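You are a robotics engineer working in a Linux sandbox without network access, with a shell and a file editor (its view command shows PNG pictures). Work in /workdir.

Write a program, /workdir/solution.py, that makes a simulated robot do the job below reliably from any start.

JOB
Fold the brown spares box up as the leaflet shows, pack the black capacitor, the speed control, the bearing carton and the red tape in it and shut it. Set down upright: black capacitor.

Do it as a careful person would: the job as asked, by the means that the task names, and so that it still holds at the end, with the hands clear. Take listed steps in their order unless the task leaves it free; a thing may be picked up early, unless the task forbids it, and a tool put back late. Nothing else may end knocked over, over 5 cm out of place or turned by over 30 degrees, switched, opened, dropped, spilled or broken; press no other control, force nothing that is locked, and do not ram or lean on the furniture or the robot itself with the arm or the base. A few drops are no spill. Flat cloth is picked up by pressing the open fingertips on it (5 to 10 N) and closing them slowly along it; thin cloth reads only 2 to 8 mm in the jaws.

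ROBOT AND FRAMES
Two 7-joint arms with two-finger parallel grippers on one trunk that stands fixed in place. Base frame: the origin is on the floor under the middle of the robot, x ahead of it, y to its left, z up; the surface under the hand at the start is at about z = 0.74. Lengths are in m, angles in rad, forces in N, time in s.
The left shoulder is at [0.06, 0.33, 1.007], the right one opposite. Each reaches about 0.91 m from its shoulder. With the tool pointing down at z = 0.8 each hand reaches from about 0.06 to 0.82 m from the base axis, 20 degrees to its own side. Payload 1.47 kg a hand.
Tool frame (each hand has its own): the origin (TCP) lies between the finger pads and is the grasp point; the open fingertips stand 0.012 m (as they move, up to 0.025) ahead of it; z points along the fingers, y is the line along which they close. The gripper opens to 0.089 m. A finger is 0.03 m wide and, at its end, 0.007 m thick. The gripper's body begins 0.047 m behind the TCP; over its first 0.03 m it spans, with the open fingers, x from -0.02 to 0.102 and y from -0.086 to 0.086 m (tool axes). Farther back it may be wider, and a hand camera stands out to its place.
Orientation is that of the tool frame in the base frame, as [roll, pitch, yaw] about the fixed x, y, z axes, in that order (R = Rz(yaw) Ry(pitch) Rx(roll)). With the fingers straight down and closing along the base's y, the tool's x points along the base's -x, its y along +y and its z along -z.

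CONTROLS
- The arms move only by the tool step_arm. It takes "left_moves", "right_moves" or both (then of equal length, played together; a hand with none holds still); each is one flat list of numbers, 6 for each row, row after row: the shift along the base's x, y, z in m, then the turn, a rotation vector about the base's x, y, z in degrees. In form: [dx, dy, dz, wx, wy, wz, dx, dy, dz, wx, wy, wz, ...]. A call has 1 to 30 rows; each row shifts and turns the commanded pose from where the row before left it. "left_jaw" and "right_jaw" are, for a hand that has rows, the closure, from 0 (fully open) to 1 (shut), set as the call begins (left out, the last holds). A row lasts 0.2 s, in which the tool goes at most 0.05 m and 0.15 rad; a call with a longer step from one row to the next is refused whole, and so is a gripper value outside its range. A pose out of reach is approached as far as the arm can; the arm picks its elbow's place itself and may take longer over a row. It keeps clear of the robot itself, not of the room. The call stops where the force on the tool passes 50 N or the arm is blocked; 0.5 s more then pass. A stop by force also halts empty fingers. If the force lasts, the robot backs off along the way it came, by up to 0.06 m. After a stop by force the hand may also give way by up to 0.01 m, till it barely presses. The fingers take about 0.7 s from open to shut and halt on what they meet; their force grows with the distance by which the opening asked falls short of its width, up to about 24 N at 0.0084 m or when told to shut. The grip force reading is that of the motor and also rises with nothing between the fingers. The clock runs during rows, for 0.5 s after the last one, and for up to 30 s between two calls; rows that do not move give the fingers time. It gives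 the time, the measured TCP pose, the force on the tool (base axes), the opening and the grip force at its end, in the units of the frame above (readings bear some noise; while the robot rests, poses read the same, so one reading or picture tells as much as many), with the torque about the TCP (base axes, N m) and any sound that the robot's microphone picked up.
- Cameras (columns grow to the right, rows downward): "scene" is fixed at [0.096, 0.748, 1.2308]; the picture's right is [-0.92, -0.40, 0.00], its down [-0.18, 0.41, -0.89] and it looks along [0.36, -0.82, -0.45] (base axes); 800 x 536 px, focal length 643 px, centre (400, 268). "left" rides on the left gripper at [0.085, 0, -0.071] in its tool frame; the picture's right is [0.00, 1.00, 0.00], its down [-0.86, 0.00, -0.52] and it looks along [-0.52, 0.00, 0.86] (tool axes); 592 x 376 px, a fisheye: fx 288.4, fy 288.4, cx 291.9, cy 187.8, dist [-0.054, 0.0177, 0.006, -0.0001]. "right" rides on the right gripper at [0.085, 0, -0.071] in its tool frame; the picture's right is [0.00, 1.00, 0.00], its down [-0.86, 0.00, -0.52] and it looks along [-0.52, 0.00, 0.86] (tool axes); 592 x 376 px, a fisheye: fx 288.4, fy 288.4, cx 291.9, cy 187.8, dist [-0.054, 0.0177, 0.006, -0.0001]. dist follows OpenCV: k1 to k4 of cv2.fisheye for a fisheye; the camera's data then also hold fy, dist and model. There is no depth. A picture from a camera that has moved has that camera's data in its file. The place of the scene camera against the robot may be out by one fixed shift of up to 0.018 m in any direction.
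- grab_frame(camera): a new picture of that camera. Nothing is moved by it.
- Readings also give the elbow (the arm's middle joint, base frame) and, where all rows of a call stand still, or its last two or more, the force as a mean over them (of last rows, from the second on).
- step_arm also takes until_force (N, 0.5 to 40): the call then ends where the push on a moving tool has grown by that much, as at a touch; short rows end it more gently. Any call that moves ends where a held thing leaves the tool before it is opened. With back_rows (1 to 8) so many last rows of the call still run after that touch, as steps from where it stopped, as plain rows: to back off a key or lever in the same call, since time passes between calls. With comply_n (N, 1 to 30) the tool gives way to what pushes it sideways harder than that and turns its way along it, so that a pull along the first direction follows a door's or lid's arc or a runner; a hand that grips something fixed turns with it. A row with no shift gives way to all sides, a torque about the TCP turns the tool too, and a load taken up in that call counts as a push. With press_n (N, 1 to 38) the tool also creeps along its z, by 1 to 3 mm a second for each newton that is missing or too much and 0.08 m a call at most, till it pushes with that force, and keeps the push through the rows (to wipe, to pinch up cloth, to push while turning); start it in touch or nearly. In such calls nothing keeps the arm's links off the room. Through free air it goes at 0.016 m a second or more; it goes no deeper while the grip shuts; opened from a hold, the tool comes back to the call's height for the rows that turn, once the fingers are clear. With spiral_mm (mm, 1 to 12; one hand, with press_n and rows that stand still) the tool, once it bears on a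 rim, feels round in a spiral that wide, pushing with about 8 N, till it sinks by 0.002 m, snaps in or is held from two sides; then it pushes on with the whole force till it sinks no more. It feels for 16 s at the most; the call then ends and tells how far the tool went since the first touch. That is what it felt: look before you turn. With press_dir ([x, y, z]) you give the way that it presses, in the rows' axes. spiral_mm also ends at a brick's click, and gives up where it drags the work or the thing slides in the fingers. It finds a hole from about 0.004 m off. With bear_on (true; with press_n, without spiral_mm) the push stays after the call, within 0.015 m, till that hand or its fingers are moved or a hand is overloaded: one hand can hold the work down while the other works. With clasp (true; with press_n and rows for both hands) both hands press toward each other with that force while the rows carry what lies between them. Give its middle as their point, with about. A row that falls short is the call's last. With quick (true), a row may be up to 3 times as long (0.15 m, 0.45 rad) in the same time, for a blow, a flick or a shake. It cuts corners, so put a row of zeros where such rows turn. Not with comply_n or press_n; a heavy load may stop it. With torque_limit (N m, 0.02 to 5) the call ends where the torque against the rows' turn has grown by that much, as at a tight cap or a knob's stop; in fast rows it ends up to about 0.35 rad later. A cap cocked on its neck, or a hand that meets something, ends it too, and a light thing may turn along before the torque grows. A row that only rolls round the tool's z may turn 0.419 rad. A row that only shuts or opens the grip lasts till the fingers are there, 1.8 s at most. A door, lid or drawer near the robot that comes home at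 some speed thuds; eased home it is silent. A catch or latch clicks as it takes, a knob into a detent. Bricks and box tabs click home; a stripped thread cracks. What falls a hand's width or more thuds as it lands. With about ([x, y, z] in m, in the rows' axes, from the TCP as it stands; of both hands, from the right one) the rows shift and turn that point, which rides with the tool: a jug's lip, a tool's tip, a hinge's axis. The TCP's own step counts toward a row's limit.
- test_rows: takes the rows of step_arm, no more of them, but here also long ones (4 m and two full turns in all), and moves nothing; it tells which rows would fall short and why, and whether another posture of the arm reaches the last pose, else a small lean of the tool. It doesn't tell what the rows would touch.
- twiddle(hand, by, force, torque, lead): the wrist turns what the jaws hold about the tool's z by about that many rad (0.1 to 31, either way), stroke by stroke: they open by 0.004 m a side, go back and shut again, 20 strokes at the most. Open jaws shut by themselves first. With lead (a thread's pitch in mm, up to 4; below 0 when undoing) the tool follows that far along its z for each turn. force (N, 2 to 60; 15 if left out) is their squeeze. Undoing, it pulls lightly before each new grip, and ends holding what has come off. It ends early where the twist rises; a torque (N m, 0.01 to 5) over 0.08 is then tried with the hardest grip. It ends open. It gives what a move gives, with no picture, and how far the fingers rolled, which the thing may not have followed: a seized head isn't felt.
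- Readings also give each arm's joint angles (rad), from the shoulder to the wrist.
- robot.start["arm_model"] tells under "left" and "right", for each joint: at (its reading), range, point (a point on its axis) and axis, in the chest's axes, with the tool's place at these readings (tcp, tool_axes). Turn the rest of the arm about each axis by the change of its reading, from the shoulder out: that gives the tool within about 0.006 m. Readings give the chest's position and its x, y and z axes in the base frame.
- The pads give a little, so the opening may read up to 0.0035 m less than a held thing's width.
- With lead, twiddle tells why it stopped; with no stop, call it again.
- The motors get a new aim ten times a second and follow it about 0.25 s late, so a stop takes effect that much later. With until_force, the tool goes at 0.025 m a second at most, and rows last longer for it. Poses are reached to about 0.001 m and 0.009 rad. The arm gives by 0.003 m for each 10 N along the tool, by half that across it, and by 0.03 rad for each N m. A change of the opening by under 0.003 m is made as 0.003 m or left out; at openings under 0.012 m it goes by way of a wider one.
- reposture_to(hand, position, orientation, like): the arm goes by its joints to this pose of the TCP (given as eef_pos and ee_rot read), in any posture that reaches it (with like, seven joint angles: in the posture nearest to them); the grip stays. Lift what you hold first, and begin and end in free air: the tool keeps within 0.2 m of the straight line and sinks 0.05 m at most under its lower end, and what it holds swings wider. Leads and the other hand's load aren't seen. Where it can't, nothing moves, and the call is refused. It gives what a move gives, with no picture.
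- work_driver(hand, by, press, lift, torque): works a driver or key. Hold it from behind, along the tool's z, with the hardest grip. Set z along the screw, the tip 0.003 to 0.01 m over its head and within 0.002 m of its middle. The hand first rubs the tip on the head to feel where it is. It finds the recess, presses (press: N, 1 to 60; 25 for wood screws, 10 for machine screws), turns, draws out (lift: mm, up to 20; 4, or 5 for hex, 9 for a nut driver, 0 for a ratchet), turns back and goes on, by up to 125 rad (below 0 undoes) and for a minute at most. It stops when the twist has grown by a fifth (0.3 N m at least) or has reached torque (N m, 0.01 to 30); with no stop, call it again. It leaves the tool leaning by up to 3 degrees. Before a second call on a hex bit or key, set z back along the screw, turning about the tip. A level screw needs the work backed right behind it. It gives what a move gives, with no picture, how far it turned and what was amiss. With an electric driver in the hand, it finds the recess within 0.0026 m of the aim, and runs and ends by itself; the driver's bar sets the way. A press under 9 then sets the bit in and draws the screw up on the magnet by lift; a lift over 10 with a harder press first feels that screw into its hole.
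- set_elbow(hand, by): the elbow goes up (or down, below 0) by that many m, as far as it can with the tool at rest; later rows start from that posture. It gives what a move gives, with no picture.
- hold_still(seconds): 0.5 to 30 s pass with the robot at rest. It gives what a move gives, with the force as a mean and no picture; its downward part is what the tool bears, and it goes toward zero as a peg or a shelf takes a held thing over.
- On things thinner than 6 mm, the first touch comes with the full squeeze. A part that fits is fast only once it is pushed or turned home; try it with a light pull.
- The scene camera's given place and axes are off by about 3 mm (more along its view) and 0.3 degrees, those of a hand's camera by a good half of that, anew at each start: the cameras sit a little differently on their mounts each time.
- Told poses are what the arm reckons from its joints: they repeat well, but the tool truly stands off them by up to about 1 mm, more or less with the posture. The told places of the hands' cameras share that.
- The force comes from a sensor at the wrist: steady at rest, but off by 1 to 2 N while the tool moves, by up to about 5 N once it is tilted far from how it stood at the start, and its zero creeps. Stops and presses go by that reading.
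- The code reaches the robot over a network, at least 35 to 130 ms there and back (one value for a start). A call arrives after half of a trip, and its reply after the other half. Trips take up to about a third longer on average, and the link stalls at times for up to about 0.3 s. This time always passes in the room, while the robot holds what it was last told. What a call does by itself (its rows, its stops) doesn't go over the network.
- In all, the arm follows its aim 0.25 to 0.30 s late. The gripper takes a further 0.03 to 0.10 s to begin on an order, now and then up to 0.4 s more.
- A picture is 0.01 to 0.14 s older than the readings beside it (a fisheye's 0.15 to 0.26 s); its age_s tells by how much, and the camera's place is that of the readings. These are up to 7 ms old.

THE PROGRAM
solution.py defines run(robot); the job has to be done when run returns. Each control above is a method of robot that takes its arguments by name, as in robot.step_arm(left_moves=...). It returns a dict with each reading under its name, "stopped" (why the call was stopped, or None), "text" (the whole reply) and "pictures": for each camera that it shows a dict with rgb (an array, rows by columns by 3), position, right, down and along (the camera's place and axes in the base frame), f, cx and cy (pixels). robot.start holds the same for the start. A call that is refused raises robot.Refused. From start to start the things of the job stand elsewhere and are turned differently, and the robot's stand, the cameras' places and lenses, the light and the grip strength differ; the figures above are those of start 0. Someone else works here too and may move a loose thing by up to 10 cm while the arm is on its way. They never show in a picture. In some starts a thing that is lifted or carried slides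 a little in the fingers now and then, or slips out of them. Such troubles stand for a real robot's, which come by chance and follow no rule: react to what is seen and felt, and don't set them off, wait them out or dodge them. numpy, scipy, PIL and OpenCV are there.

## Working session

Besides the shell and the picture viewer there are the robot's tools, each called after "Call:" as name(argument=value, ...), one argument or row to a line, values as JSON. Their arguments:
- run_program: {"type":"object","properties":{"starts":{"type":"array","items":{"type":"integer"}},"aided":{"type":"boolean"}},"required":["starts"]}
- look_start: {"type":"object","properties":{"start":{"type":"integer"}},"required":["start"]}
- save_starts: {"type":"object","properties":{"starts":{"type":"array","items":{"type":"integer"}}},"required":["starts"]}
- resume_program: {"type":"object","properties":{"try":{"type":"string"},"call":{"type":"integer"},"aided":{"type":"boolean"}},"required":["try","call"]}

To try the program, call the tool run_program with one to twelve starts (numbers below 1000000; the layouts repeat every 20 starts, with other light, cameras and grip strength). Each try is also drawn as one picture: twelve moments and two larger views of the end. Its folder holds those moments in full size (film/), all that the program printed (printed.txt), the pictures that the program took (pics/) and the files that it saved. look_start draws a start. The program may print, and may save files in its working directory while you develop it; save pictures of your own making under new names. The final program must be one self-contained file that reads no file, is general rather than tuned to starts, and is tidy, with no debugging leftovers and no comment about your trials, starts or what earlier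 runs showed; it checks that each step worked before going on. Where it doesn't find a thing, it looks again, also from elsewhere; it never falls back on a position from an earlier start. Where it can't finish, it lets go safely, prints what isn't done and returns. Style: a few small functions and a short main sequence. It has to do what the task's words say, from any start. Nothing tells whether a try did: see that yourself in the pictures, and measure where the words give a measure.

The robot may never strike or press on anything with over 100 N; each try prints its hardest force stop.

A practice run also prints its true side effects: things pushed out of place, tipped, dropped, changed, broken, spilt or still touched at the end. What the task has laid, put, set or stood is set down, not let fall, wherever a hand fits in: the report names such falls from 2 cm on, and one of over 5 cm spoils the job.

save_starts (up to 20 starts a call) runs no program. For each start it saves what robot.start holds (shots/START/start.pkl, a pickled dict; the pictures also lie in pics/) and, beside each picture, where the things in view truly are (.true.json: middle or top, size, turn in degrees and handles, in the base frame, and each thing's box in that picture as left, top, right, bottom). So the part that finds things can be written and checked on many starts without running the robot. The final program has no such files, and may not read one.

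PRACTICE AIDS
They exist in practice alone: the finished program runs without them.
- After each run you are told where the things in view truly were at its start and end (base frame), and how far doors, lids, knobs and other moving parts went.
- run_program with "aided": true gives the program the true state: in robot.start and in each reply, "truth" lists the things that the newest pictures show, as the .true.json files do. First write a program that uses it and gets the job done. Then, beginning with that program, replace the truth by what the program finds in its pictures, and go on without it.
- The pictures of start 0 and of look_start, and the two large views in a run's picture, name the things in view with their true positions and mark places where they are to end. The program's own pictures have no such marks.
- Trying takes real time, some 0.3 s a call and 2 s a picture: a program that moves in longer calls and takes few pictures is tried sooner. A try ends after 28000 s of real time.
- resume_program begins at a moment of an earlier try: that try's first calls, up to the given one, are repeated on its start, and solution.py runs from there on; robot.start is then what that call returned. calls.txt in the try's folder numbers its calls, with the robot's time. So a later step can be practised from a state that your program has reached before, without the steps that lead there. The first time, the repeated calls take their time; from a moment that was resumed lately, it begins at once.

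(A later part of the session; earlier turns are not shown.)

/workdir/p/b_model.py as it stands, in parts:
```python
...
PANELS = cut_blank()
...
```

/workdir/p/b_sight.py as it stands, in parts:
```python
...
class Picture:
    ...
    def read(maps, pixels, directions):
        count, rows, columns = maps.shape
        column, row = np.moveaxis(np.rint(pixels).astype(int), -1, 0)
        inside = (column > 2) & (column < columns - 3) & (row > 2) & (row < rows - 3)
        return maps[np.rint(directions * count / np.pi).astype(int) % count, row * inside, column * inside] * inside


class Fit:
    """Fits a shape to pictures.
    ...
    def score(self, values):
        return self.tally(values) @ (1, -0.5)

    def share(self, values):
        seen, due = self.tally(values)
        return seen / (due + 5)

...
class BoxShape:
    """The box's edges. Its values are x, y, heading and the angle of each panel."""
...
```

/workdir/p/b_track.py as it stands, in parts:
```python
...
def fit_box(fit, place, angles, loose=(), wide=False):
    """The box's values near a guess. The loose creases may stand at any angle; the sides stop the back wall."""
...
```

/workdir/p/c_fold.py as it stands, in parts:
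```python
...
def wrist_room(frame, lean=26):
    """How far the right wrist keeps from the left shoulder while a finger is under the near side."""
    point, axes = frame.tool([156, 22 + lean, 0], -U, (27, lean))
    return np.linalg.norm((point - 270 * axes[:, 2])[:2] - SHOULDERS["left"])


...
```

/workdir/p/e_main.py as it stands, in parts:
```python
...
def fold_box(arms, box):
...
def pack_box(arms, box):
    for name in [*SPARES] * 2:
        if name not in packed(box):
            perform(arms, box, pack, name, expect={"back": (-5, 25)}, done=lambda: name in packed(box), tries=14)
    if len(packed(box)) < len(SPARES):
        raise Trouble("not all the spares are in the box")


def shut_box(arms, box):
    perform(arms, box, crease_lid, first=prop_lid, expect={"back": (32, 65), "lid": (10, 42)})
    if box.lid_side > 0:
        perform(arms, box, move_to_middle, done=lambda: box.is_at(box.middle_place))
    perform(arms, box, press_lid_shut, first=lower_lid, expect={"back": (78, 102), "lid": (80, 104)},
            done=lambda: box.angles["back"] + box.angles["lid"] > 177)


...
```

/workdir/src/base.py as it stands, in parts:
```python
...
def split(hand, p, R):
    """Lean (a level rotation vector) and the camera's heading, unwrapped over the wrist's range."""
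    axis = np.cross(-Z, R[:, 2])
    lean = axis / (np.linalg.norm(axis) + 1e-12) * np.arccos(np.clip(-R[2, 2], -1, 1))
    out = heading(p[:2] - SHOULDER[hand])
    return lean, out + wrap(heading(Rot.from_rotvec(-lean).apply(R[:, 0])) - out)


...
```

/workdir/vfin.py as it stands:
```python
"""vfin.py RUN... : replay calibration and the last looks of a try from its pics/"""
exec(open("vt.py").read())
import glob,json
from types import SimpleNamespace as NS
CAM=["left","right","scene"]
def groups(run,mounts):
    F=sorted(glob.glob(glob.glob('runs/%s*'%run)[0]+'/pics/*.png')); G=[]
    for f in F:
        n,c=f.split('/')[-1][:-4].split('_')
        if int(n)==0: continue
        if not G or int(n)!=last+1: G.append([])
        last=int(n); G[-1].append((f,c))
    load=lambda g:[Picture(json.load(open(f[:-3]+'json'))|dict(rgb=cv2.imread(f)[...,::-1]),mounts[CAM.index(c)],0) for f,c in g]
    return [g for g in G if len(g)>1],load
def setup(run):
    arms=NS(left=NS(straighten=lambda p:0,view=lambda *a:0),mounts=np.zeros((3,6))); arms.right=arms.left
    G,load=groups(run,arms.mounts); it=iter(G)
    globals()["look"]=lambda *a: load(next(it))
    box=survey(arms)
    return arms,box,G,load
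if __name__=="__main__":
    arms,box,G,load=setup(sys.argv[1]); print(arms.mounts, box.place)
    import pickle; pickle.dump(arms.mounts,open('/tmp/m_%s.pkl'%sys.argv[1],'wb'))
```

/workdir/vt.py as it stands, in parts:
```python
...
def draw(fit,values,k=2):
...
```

View /workdir/v/s3010.png

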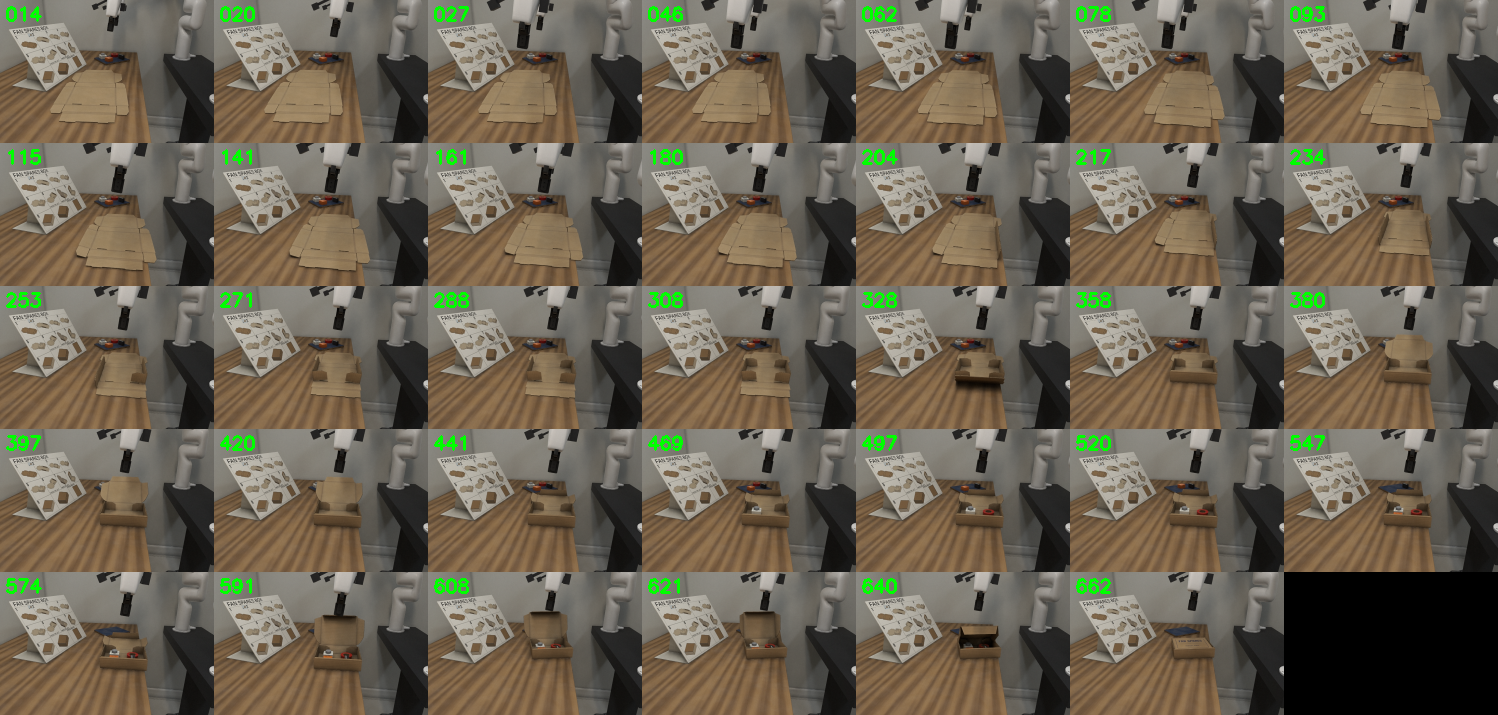

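View /workdir/v/s3114.png

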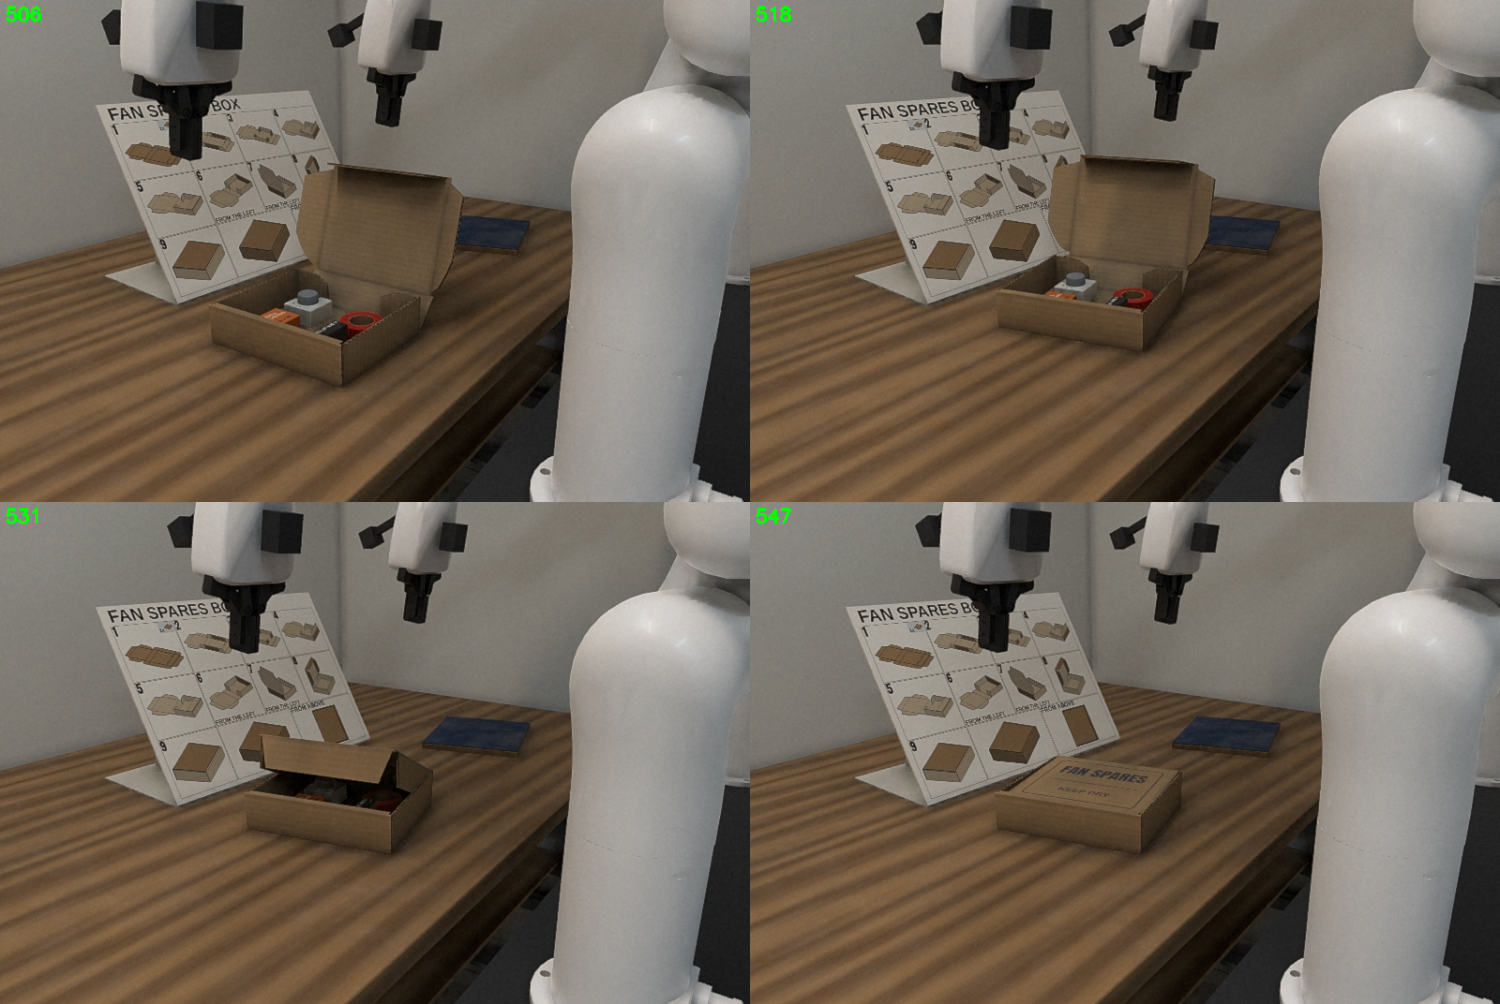

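```bash
cd /workdir && cat > leaf.py <<'EOF'
import sys,glob,cv2,numpy as np
for r in sorted(sum([glob.glob('runs/%s*'%a) for a in sys.argv[1:]],[])):
    fs=sorted(glob.glob(r+'/pics/*_scene.png'))
    if len(fs)<5: continue
    g=lambda f: cv2.imread(f,0)
    a=cv2.imread(fs[0]); h=cv2.cvtColor(cv2.GaussianBlur(a,(0,0),2),cv2.COLOR_BGR2HSV)
    a=g(fs[0]); dark=cv2.morphologyEx(a,cv2.MORPH_BLACKHAT,np.ones((7,7),np.uint8))
    m=((cv2.dilate(a,np.ones((9,9),np.uint8))>np.percentile(a,80))&(dark>35)).astype(np.uint8); m[:, 480:]=0; m[:70]=0
    p=cv2.goodFeaturesToTrack(a,150,.05,5,mask=m)
    out=[]
    for f in fs[1:]:
        q,s,e=cv2.calcOpticalFlowPyrLK(a,g(f),p,None,winSize=(15,15),maxLevel=2); ok=(s[:,0]>0)&(e[:,0]<12)
        out.append('%s:%.1f'%(f.split('/')[-1][:3],np.median(np.linalg.norm((q-p)[ok,0],axis=1))))
    v=np.array([float(o[4:]) for o in out]); j=[out[i] for i in range(1,len(v)) if abs(v[i]-v[i-1])>.5]
    print(r,len(p),'end',out[-1],'jumps',j)
EOF
python3 leaf.py 055_start14 068 069 070 072 073
```

```text
runs/055_start14 132 end 494:9.9 jumps ['124:7.7', '213:8.3', '280:8.5', '454:9.3', '465:10.0']
runs/068_start100 150 end 535:0.0 jumps []
runs/068_start222 150 end 650:0.0 jumps []
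runs/068_start347 150 end 594:0.0 jumps []
runs/068_start458 116 end 562:0.0 jumps []
runs/068_start566 140 end 579:0.0 jumps []
runs/068_start674 104 end 547:12.4 jumps ['132:14.3', '280:14.1', '518:12.5']
runs/069_start1070 150 end 560:0.0 jumps []
runs/069_start1191 150 end 582:0.0 jumps []
runs/069_start1212 150 end 537:0.6 jumps ['055:0.6']
runs/069_start701 150 end 531:0.0 jumps []
runs/069_start824 96 end 547:0.0 jumps []
runs/070_start1303 150 end 547:0.0 jumps []
runs/070_start1426 69 end 540:0.1 jumps []
runs/070_start1535 110 end 561:0.0 jumps []
runs/070_start1648 150 end 553:0.0 jumps []
runs/070_start1769 150 end 534:0.0 jumps []
runs/070_start1877 150 end 568:0.0 jumps []
runs/070_start1996 150 end 529:0.5 jumps ['136:0.6']
runs/070_start945 150 end 554:0.0 jumps []
runs/072_start2003 150 end 649:0.0 jumps []
runs/072_start2105 132 end 529:0.0 jumps []
runs/072_start2208 150 end 672:0.0 jumps []
runs/072_start2309 150 end 546:0.0 jumps []
runs/072_start2413 150 end 552:0.0 jumps []
runs/072_start2515 120 end 537:0.0 jumps []
runs/073_start2616 116 end 528:0.3 jumps []
runs/073_start2717 150 end 575:0.0 jumps []
runs/073_start2819 150 end 558:0.0 jumps []
runs/073_start2907 97 end 532:0.0 jumps []
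runs/073_start3010 140 end 662:0.0 jumps []
runs/073_start3114 140 end 547:9.1 jumps ['158:8.6', '518:9.9', '531:9.3']
```

```bash
cd /workdir && cat p/b_track.py; cat vt.py
```

```text
# ---------------------------------------------------------------- finding things

def snap(arms, *cameras):
    arms.wait(0.5)
    gaps = {"left": arms.left.opening, "right": arms.right.opening, "scene": 0}
    return [Picture(arms.robot.grab_frame(camera=name)["pictures"][name], arms.mounts[list(gaps).index(name)], gaps[name])
            for name in cameras]


def look(arms, x, y, roll=0):
    """Pictures of a place from both hands, and from the scene camera if the hands are not rolled."""
    arms.withdraw([arms.left, arms.right], x, y, roll)
    return snap(arms, "left", "right", *["scene"] * (roll == 0))


def colour_share(pictures, points, colour):
    """In what share of the pictures that show them the points have this colour."""
    votes, views = np.sum([[picture.read(mask[None], picture.project(points), 0) for mask in (picture.colours[colour], picture.clear)]
                           for picture in pictures], axis=0)
    return votes / np.maximum(views, 1)


def find_edge(pictures):
    """The x at which the table begins, or None."""
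    grid = np.mgrid[190:520, -400:500:5, TABLE:TABLE + 1].T[0]
    rise = np.correlate(colour_share(pictures, grid, "brown").mean(0), np.repeat([-1 / 12, 1 / 12], 12))
    return grid[0, rise.argmax() + 12, 0] if rise.max() > 0.15 else None


def shows_print(pictures, values, size):
    """Whether a block's top has light and dark marks on it."""
    top = Frame(*values[:3]).at(np.mgrid[-0.33:0.33:9j, -0.33:0.33:21j, 1:2].T[0] * (size[1], size[0], values[3] + size[2]))
    shades = [np.log(picture.read(picture.rgb[None, ..., 1], picture.project(top), 0) + 8) for picture in pictures
              if picture.read(picture.clear[None], picture.project(top), 0).all()]
    return bool(shades) and np.median([np.ptp(np.percentile(shade, (40, 92))) for shade in shades]) > 0.35


def find_thing(pictures, box, name, others=()):
    """The thing whose outline fits best round a patch of its colour, or None."""
    colour, sizes = LOOKS[name]
    grid = np.mgrid[box.edge - 80:860:4, -580:540:4, :1].T[0]
    feet, radius = box.ground(grid) * (name != "board"), sum(sizes[0][:2]) // 4
    grid[..., 2] = TABLE + feet + 0.5 * sizes[0][2]
    coloured = colour_share(pictures, grid, colour) * ((grid[..., 0] > box.edge) | (feet > 0) | (name == "board"))
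    near, around = (cv2.GaussianBlur(coloured, None, radius * share) for share in (0.17, 0.45))
    patches, found = near - 1.3 * around, [(1.3, None)]
    for other in others:
        patches[other.distance(grid) < 3] = 0
    for _ in range(3):
        peak = np.unravel_index(patches.argmax(), patches.shape)
        for size in sizes if patches[peak] > 0.1 else ():
            fit = Fit(BlockShape(size, drum=name == "red tape"), pictures)
            values, turns = np.r_[grid[peak][:2], 0, feet[peak]], range(-90, 90, 2 + 100 // radius)
            values = fit.slide(values, radius // 2 + 6, turns, 2 + radius // 40, colour)
            values = fit.refine(values, np.array([3, 3, 4, 4]))
            thing = Thing(name, values, size, shows_print(pictures, values, size))
            likely = 0.2 * (feet[peak] > 0 or name == "board") + 0.06 * thing.standing * (1 + thing.lettered)
            found.append((fit.share(values) + fit.overlap(values, colour) + likely, thing))
        patches[np.linalg.norm(grid - grid[peak], axis=2) < 2 * radius] = 0
    return max(found, key=lambda candidate: candidate[0])[1]


def still_there(pictures, thing):
    """Whether the patch of the thing's colour lies where the thing was seen, rather than beside that or elsewhere."""
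    fit = Fit(BlockShape(thing.size, drum=thing.name == "red tape"), pictures)
    here, *beside = (fit.overlap([*thing.frame.origin[:2] + 12 * shift, thing.frame.yaw, thing.foot], LOOKS[thing.name][0])
                     for shift in (0, U, -U, V, -V))
    return here > max(0.8 * max(beside), 0.3)


def find_spares(pictures, box):
    """The spares that the pictures show, by name. The gaudy ones are sought first, as glare can pass for white."""
    things = {}
    for name in LOOKS:
        if name in SPARES and (thing := find_thing(pictures, box, name, things.values())):
            things[name] = thing
    return things


def look_for_spare(arms, box, name):
    """Go over the table with the right hand till two pictures in a row show the spare; gives all spares seen."""
    things, pictures = find_spares(box.pictures, box), []
    for offset in ((0, 110), (0, 0), (90, 60), (90, 170), (-90, 170), (-90, 60)):
        x, y = things.get(name, box.board).frame.origin[:2] + offset
        if y > 120:
            y = min(y - 2 * offset[1], 130 - offset[1])
        arms.right.fly(Frame(0.4 * x + 320, max(y, -360), -90).tool([0, 0, 190], -V, ((x - 430) / 10, 0)), gap=0)
        arms.right.straighten(arms.right.aim)
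        pictures = pictures[-1:] + snap(arms, "right")
        if len(pictures) == 2 and name in (seen := find_spares(pictures, box)):
            return things | seen
    raise Trouble(f"the {name} is not to be found")


def fit_box(fit, place, angles, loose=(), wide=False):
    """The box's values near a guess. The loose creases may stand at any angle; the sides stop the back wall."""
    spreads = np.r_[4, 4, 2, [8 if name in loose else 4 * (angles[name] != 0) for name in PANELS]]
    values = np.r_[place, list(angles.values())]
    if wide:
        values = fit.slide(values, 200, range(-48, 49, 3), 8)
    values = fit.refine(fit.slide(values, 36, range(-12, 13, 2), 4), spreads)
    for name in loose:
        values = fit.scan(values, 3 + list(PANELS).index(name), range(0, 91 if name == "back" else 131, 3))
    return fit.refine(values, spreads)


def look_at_box(arms, box, expect):
    """Measure the box anew, from more sides if need be, and tell whether its creases stand as expected."""
    guesses = [box.angles | {name: np.mean(span) for name, span in expect.items()}] + [box.angles] * bool(expect)
    box.pictures, seen = [], True
    for roll in (0, 60, -60):
        box.pictures += look(arms, *box.place[:2], roll)
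        fit = Fit(BoxShape(), box.pictures)
        values = max((fit_box(fit, box.place, angles, expect, wide=not seen) for angles in guesses), key=fit.score)
        if seen := fit.share(values) > 0.62:
            box.place = values[:3]
            box.angles = box.angles | {name: angle for name, angle in zip(PANELS, values[3:]) if name in expect}
            if (good := all(low <= box.angles[name] <= high for name, (low, high) in expect.items())) or roll:
                return good
    raise Trouble("the box is not to be found")


def calibrate(arms, box):
    """Find how the cameras sit on their mounts, from views of the flat blank with the hands rolled both ways."""
    left, right, scene = look(arms, *box.place[:2])
    values = fit_box(Fit(BoxShape(), [left, right]), box.place, box.angles)
    astray = Fit(BoxShape(), [scene]).slide(values, 60, [0], 3) - values
    scene.mount[:3] = -astray[:3] @ scene.camera[1]
    rolled = look(arms, *box.place[:2], 75) + look(arms, *box.place[:2], -75)
    spreads = np.r_[4, 4, 2, np.zeros(len(PANELS)), [1.2, 1.2, 2, 0.15, 0.15, 0.15] * 2, 10, 10, 10, 0.4, 0.4, 0.4]
    fit = MountFit(BoxShape(), [left, right, scene] + rolled, arms.mounts)
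    values = fit.refine(np.r_[values[:3], np.zeros(len(PANELS)), arms.mounts.flat], spreads)
    box.place, arms.mounts.flat = values[:3], values[-18:]


def survey(arms):
    """Find the flat blank, the table's edge and the board."""
    for hand in (arms.left, arms.right):
        hand.straighten(hand.view(500, 110))
    pictures = look(arms, 560, -60)[1:2]
    for x, y in ((500, 110), (560, 250), (500, -110), (470, 250)):
        pictures += look(arms, x, y)[:2]
        fit = Fit(BoxShape(), pictures)
        values = max((fit_box(fit, (500, 230, yaw), dict.fromkeys(PANELS, 0), wide=True) for yaw in (-90, 90)), key=fit.score)
        box = Box(arms, values[:3], find_edge(pictures))
        box.board = box.edge and find_thing(pictures, box, "board")
        if fit.share(values) > 0.62 and box.board:
            calibrate(arms, box)
            look_at_box(arms, box, {})
            return box
    raise Trouble("the blank, the board or the table's edge is not to be found")
import numpy as np, cv2, ds, sys, time, glob
np.set_printoptions(suppress=True, precision=1, linewidth=200)
src="".join(open(f).read() for n in ("a_motion","b_model","b_sight","b_t") for f in glob.glob("p/%s*.py"%n))
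import os

if os.environ.get("D"): src=src.replace("            found.append((fit.share","            print('   ',name,size,values,'%.2f %.2f'%(fit.share(values),fit.overlap(values,colour)))\n            found.append((fit.share")
src=src.replace("    return max(found, key=lambda candidate: candidate[0])[1]","    MERIT[:]=sorted([f[0] for f in found[1:]]+[0,0])[::-1][:2]\n    return max(found, key=lambda candidate: candidate[0])[1]"); MERIT=[]
exec(compile(src,"sol","exec"))
d=open("p/dev_truth.py").read(); exec(d[d.index("def true_place"):d.index("def survey")] if "def survey" in d else d[d.index("def true_place"):d.index("# end of helpers")])
def pics(d,mounts=None):
    return [Picture(p,(mounts or {}).get(p["cam"],np.zeros(6)),d["open"][p["cam"]=="right"]) for p in d["pics"] if p["cam"]!="scene"]
def draw(fit,values,k=2):
    out=[]
    for p,(px,dr,w) in zip(fit.pictures,fit.traces(values)):
        im=cv2.resize(p.data["rgb"][:260],None,fx=k,fy=k,interpolation=cv2.INTER_CUBIC)
        e=p.read(p.edges,px,dr)
        for q,ww,ee in zip(px,w,e):
            if ww>0: cv2.circle(im,tuple(np.rint(((q+.5)*k-.5)*8).astype(int)),8,(0,255,0) if ee>.5 else (255,0,255),-1,cv2.LINE_AA,3)
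        out.append(im)
    return out
```

```bash
cd /workdir && cat > vrep.py <<'EOF'
"""vrep.py RUN : replay the whole sequence of looks of an unaided try, printing each step's result"""
exec(open("vfin.py").read().split('if __name__')[0])
arms,box,G,load=setup(sys.argv[1]); arms.clicks=2
print('edge',box.edge,'place',box.place,'board ymax',box.board.corners[:,1].max())
names="push_to_edge push_aside crease_far_side fold_near_side move_to_work_place fold_far_side fold_ear crease_front roll_front move_to_middle raise_back fold_wing fold_flap pack crease_lid tuck_wings press_lid_shut".split()
for n in names:
    def f(arms,box,*a,n=n):
        print(n,*a,end=' ')
        if n=='pack': box.set_down.add(a[0])
    f.__name__=n; globals()[n]=f
_l=look_at_box
def look_at_box(arms,box,expect):
    ok=_l(arms,box,expect); print('->',ok,len(box.pictures),box.place,{k:round(box.angles[k]) for k in expect},'over %.0f/%.0f room %.0f'%(box.overhang,box.wanted_overhang,wrist_room(box.rightward)) if box.angles['near']<20 else ''); return ok
fold_box(arms,box); pack_box(arms,box); print(np.array(box.middle_place)); shut_box(arms,box)
EOF
time python3 vrep.py 073_start3010
```

```text
edge 383.0 place [600.8 349.5 -84.7] board ymax -73.3982764884278Traceback (most recent call last):
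  File "/workdir/vrep.py", line 14, in <module>
    fold_box(arms,box); pack_box(arms,box); print(np.array(box.middle_place)); shut_box(arms,box)
    ^^^^^^^^
NameError: name 'fold_box' is not defined. Did you mean: 'fit_box'?

real	0m11.527s
user	0m11.732s
sys	0m0.452s
```

```bash
cd /workdir && sed -i 's|^arms,box,G,load=setup|for n in ("c_fold","d_pack","e_main"): exec(open("p/%s.py"%n).read())\narms,box,G,load=setup|' vrep.py && time python3 vrep.py 073_start3010; nproc
```

```text
edge 383.0 place [600.8 349.5 -84.7] board ymax -73.3982764884278
push_to_edge -> True 3 [553.3 350.2 -87.2] {} over -28/35 room 276
push_to_edge -> True 3 [503.9 352.1 -89.4] {} over 22/35 room 224
push_to_edge -> True 3 [494.9 352.5 -89.6] {} over 31/35 room 215
crease_far_side -> False 5 [497.8 352.8 -89.4] {'far': 7} over 28/35 room 218
crease_far_side -> False 5 [498.6 354.6 -90. ] {'far': 7} over 28/35 room 215
push_aside -> True 3 [498.9 337.7 -90.2] {} over 28/35 room 225
crease_far_side -> True 5 [499.6 338.3 -90.7] {'far': 9} over 27/35 room 222
fold_near_side -> True 3 [498.8 339.6 -90.5] {'near': 83} 
move_to_work_place -> True 6 [484.6 267.8 -90.2] {} 
fold_far_side -> True 3 [479.9 264.2 -89.5] {'far': 87} 
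fold_ear 1 -1 -> True 3 [478.  261.8 -89.3] {'near front ear': 95} 
fold_ear -1 -1 -> True 3 [476.6 262.3 -89.2] {'far front ear': 94} 
fold_ear 1 1 -> True 3 [474.3 258.5 -88.7] {'near back ear': 92} 
fold_ear -1 1 -> True 3 [474.9 259.2 -88.8] {'far back ear': 94} 
crease_front 2Traceback (most recent call last):
  File "/workdir/vrep.py", line 15, in <module>
    fold_box(arms,box); pack_box(arms,box); print(np.array(box.middle_place)); shut_box(arms,box)
    ~~~~~~~~^^^^^^^^^^
  File "<string>", line 47, in fold_box
  File "<string>", line 15, in perform
  File "/workdir/vrep.py", line 14, in look_at_box
    ok=_l(arms,box,expect); print('->',ok,len(box.pictures),box.place,{k:round(box.angles[k]) for k in expect},'over %.0f/%.0f room %.0f'%(box.overhang,box.wanted_overhang,wrist_room(box.rightward)) if box.angles['near']<20 else ''); return ok
  File "sol", line 785, in look_at_box
Trouble: the box is not to be found

real	1m26.566s
user	1m35.191s
sys	0m1.138s
```

```bash
cd /workdir && head -c 600 runs/070_start1877/looks.txt; echo; for r in runs/05[4-9]_* runs/062_* runs/070_*; do [ -f $r/looks.txt ] && echo "$r: $(grep -E "crease_far" $r/looks.txt | cut -c1-110 | tr '\n' '|')"; done; cat p/dev_truth.py | sed -n 40,92p
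```

```text
edge 386.0 M [ 0.2 -1.1  0.6] [ 0.6 -0.   3.9] [-11.5   9.5 -12.1]
58 _at_box 622,338,-106 e0,-0,0.2 s999
86 to_edge 568,338,-100 e1,-0,-0.1 s98999
115 to_edge 521,332,-94 e1,0,0.1 s988
133 to_edge 497,328,-90 e0,0,0.0 s998
172 ar_side 500,330,-90 e0,-0,0.2 s998 fa15/14
214 ar_side 501,331,-90 e1,0,-0.1 s998 ne82/83
232 k_place 489,235,-90 e1,0,0.2 s999
275 ar_side 485,232,-89 e0,-0,0.1 s998 fa85/83
311 old_ear 484,230,-89 e0,-0,0.2 s998 nfe92/93
347 old_ear 482,227,-89 e1,-0,0.1 s998 ffe92/94
376 old_ear 480,227,-89 e1,-1,-0.0 s998 nbe93/94
415 old_ear 478,224,-89 e1,-0,0.1 s998 fbe95/95
452 
runs/055_start14: 
runs/055_start35: 
runs/055_start38: 
runs/055_start4: 
runs/056_start37: 
runs/056_start55: 
runs/056_start58: 
runs/057_start22: 
runs/057_start27: 
runs/057_start30: 
runs/057_start78: 
runs/059_start21: 
runs/059_start25: 
runs/059_start26: 
runs/059_start31: 
runs/062_start10: 
runs/062_start13: 
runs/062_start16: 
runs/062_start17: 
runs/062_start19: 
runs/062_start8: 
runs/062_start9: 
runs/070_start1303: 
runs/070_start1426: 
runs/070_start1535: 
runs/070_start1648: 
runs/070_start1769: 
runs/070_start1877: 
runs/070_start1996: 
runs/070_start945: 
    print("%.0f look %d" % (arms.reply["clock"], len(LOG) - 1), file=TRACE)
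    return out
STATE = {}
LOOKS_TXT = open("looks.txt", "w")
_look_at_box = look_at_box
def look_at_box(arms, box, expect):
    STATE.update(place=box.place, angles=dict(box.angles), expect=expect, edge=box.edge, board=[*box.board.frame.origin[:2], box.board.frame.yaw, 0])
    good = _look_at_box(arms, box, expect)
    STATE.update(place=box.place, angles=dict(box.angles))
    aided = "brown spares box" in TRUE
    ta = true_angles(TRUE, box.lid_side)
    v = np.r_[box.place, list(box.angles.values())]
    print("%d %s %d,%d,%d" % (arms.reply["clock"], caller()[-7:], *box.place.round()), *["e%.0f,%.0f,%.1f" % tuple(box.place - true_place(TRUE))] if aided else [],
          "s" + "".join("%d" % min(Fit(BoxShape(), [p]).share(v) * 10 + .5, 9) for p in box.pictures),
          *["%s%.0f%s" % ("".join(w[0] for w in k.split()) if " " in k else k[:2], box.angles[k], "/%.0f" % ta[k] if k in ta else "") for k in expect], *["BAD"] * (not good), file=LOOKS_TXT, flush=True)
    if not good: print("%d BAD" % arms.reply["clock"], caller(), [round(box.angles[k]) for k in expect])
    return good
_calibrate = calibrate
def calibrate(arms, box):
    _calibrate(arms, box)
    print("edge", box.edge, "M", *arms.mounts[:, :3], file=LOOKS_TXT)
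SHORT = {"left side": "LS", "right side": "RS", "left front ear": "LFE", "right front ear": "RFE", "left back ear": "LBE", "right back ear": "RBE",
         "front wall": "FW", "wall top": "WT", "inner wall": "IW", "back wall": "BW", "lid": "LID", "left lid wing": "LW", "right lid wing": "RW", "lid flap": "FL"}
SEEN = {}
def tsum(r):
    out = []
    for t in r.get("truth") or []:
        n = t["name"]; TRUE[n] = t
        if n in SPARES:
            k, v = n.split()[1][:4], np.array([*np.array(t["centre"]) * 1e3 - TABLE * Z, t["yaw"], t.get("tilt") or 0])
        elif n == "brown spares box": k, v = "box", np.array([*np.array(t["centre"]) * 1e3 - TABLE * Z, t["yaw"], t.get("tilt") or 0])
        elif n[17:] in SHORT: k, v = SHORT[n[17:]], np.array([t["now"]])
        else: continue
        if k not in SEEN or np.abs(SEEN[k] - v).max() > 1.2:
            SEEN[k] = v; out.append(k + ",".join("%.0f" % x for x in v))
    return " ".join(sorted(out))
_play = Arms.play
TRACE = open("trace.txt", "w")
def play(self, rows, options):
    import sys
    _play(self, rows, options)
    f, names = sys._getframe(1), []
    while f and f.f_code.co_name not in ("perform", "run"):
        names.append("%s:%d" % (f.f_code.co_name, f.f_lineno)); f = f.f_back
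    extra = [l[:200] for l in self.reply["text"].split("\n") if not l.startswith(("clock", "left_", "right_", "chest", "left joints", "right joints", "hardest", "stops so"))]
    print("%.0f" % self.reply["clock"], names[-1], *["%s %s F%s g%.1f e%d J%s" % (h.name[0], h.pose[0] - TABLE * Z, h.force, h.opening, h.reading("elbow")[1] * 1e3, h.reading("joint angles")) for h in rows[0]], *["(%s F%s)" % (h.name[0], h.force.round().astype(int)) for h in (self.left, self.right) if h not in rows[0] and np.abs(h.force).max() > 3], *extra, tsum(self.reply), file=TRACE, flush=True)
Arms.play = play

_run = run
def run(robot):
    import traceback
    try: _run(robot)
    except Exception as e: print("FAIL", repr(e)[:200], *["%s:%d" % (f.name, f.lineno) for f in traceback.extract_tb(e.__traceback__)][3:])
```

```bash
cd /workdir && ls runs/073_start3010/pics/*.png | sed 's/.*\///; s/.png//; s/_\(.\).*/\1/' | tr '\n' ' '; ls runs/073_start3010/film
```

```text
000l 000r 000s 012l 013r 014s 018l 019r 020s 025l 026r 027s 032l 033r 038l 039r 044l 045r 046s 060l 061r 062s 076l 077r 078s 091l 092r 093s 113l 114r 115s 119l 120r 139l 140r 141s 145l 146r 159l 160r 161s 178l 179r 180s 184l 185r 202l 203r 204s 215l 216r 217s 232l 233r 234s 251l 252r 253s 269l 270r 271s 286l 287r 288s 306l 307r 308s 326l 327r 328s 356l 357r 358s 378l 379r 380s 395l 396r 397s 401l 402r 418l 419r 420s 439l 440r 441s 447r 451r 454r 467l 468r 469s 475r 479r 482r 495l 496r 497s 502r 505r 508r 518l 519r 520s 525r 528r 531r 545l 546r 547s 552r 556r 559r 572l 573r 574s 589l 590r 591s 595l 596r 606l 607r 608s 619l 620r 621s 625l 626r 638l 639r 640s 644l 645r 660l 661r 662s 00_0s.png
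01_59s.png
02_122s.png
03_218s.png
04_386s.png
05_494s.png
06_658s.png
07_820s.png
08_968s.png
09_1027s.png
10_1158s.png
11_1227s.png
```

```bash
cd /workdir && for r in runs/05[4-9]_* runs/062_* runs/070_*; do [ -f $r/looks.txt ] && echo -n "$(echo $r | sed 's/.*start//'):$(grep -oE " fa[0-9]{1,2}(/[0-9]+)?( BAD)?" $r/looks.txt | head -1) "; done; echo; cat > /tmp/d1.py <<'EOF'
exec(open("vfin.py").read().split('if __name__')[0])
import pickle
arms,box,G,load=setup(sys.argv[1]); print(arms.mounts); pickle.dump(arms.mounts,open('/tmp/m.pkl','wb'))
g={int(x[0][0].split('/')[-1][:3]):x for x in G}
P=load(g[113]); fit=Fit(BoxShape(),P); k=3+list(PANELS).index('far')
v=fit_box(fit,np.array([497.8,352.8,-89.4]),box.angles|{'far':19.5},{'far':0}); print(v,[round(Fit(BoxShape(),[p]).share(v),2) for p in P])
for a in range(0,25,3):
    w=v.copy(); w[k]=a; print(a,[round(Fit(BoxShape(),[p]).score(w),1) for p in P])
w=v.copy(); w[k]=15
ims=draw(Fit(BoxShape(),P[:2]),w,2)
cv2.imwrite('v/d3010.png',np.vstack(ims)[...,::-1])
EOF
python3 /tmp/d1.py 073_start3010
```

```text
14: fa17/16 35: fa16/16 38: fa0 4: fa15/15 37: fa13/14 55: fa17/17 58: 22: fa16/16 27: fa17/15 30: fa14/14 78: fa15/14 21: fa16/16 25: fa15/14 26: fa18/17 31: fa17/16 10: fa14/14 13: fa14/14 16: fa17/16 17: fa14/13 19: fa16/16 8: fa17/15 9: fa10/15 1303: fa17/16 1426: fa18/17 1535: fa15/15 1648: fa13/15 1769: fa15/15 1877: fa15/14 1996: fa16/15 945: fa14/14 
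[[  0.3  -1.4   4.7   0.1  -0.1   0.1]
 [ -0.2  -1.8   3.7   0.1  -0.1   0.1]
 [ 12.9   9.3 -24.6   0.1   0.3  -0.1]]
[497.7 352.9 -89.4   0.    0.    0.    0.    0.    0.    0.    0.    0.    0.    0.    3.9   0.    0.    0. ] [np.float64(0.84), np.float64(0.88), np.float64(0.46)]
0 [np.float64(62.7), np.float64(69.3), np.float64(-2.8)]
3 [np.float64(62.7), np.float64(70.3), np.float64(-3.2)]
6 [np.float64(62.8), np.float64(70.8), np.float64(-4.0)]
9 [np.float64(62.9), np.float64(70.8), np.float64(-7.4)]
12 [np.float64(62.8), np.float64(71.0), np.float64(-11.7)]
15 [np.float64(62.9), np.float64(71.0), np.float64(-13.7)]
18 [np.float64(61.9), np.float64(70.9), np.float64(-13.4)]
21 [np.float64(60.1), np.float64(70.7), np.float64(-13.8)]
24 [np.float64(59.1), np.float64(69.4), np.float64(-14.6)]
```

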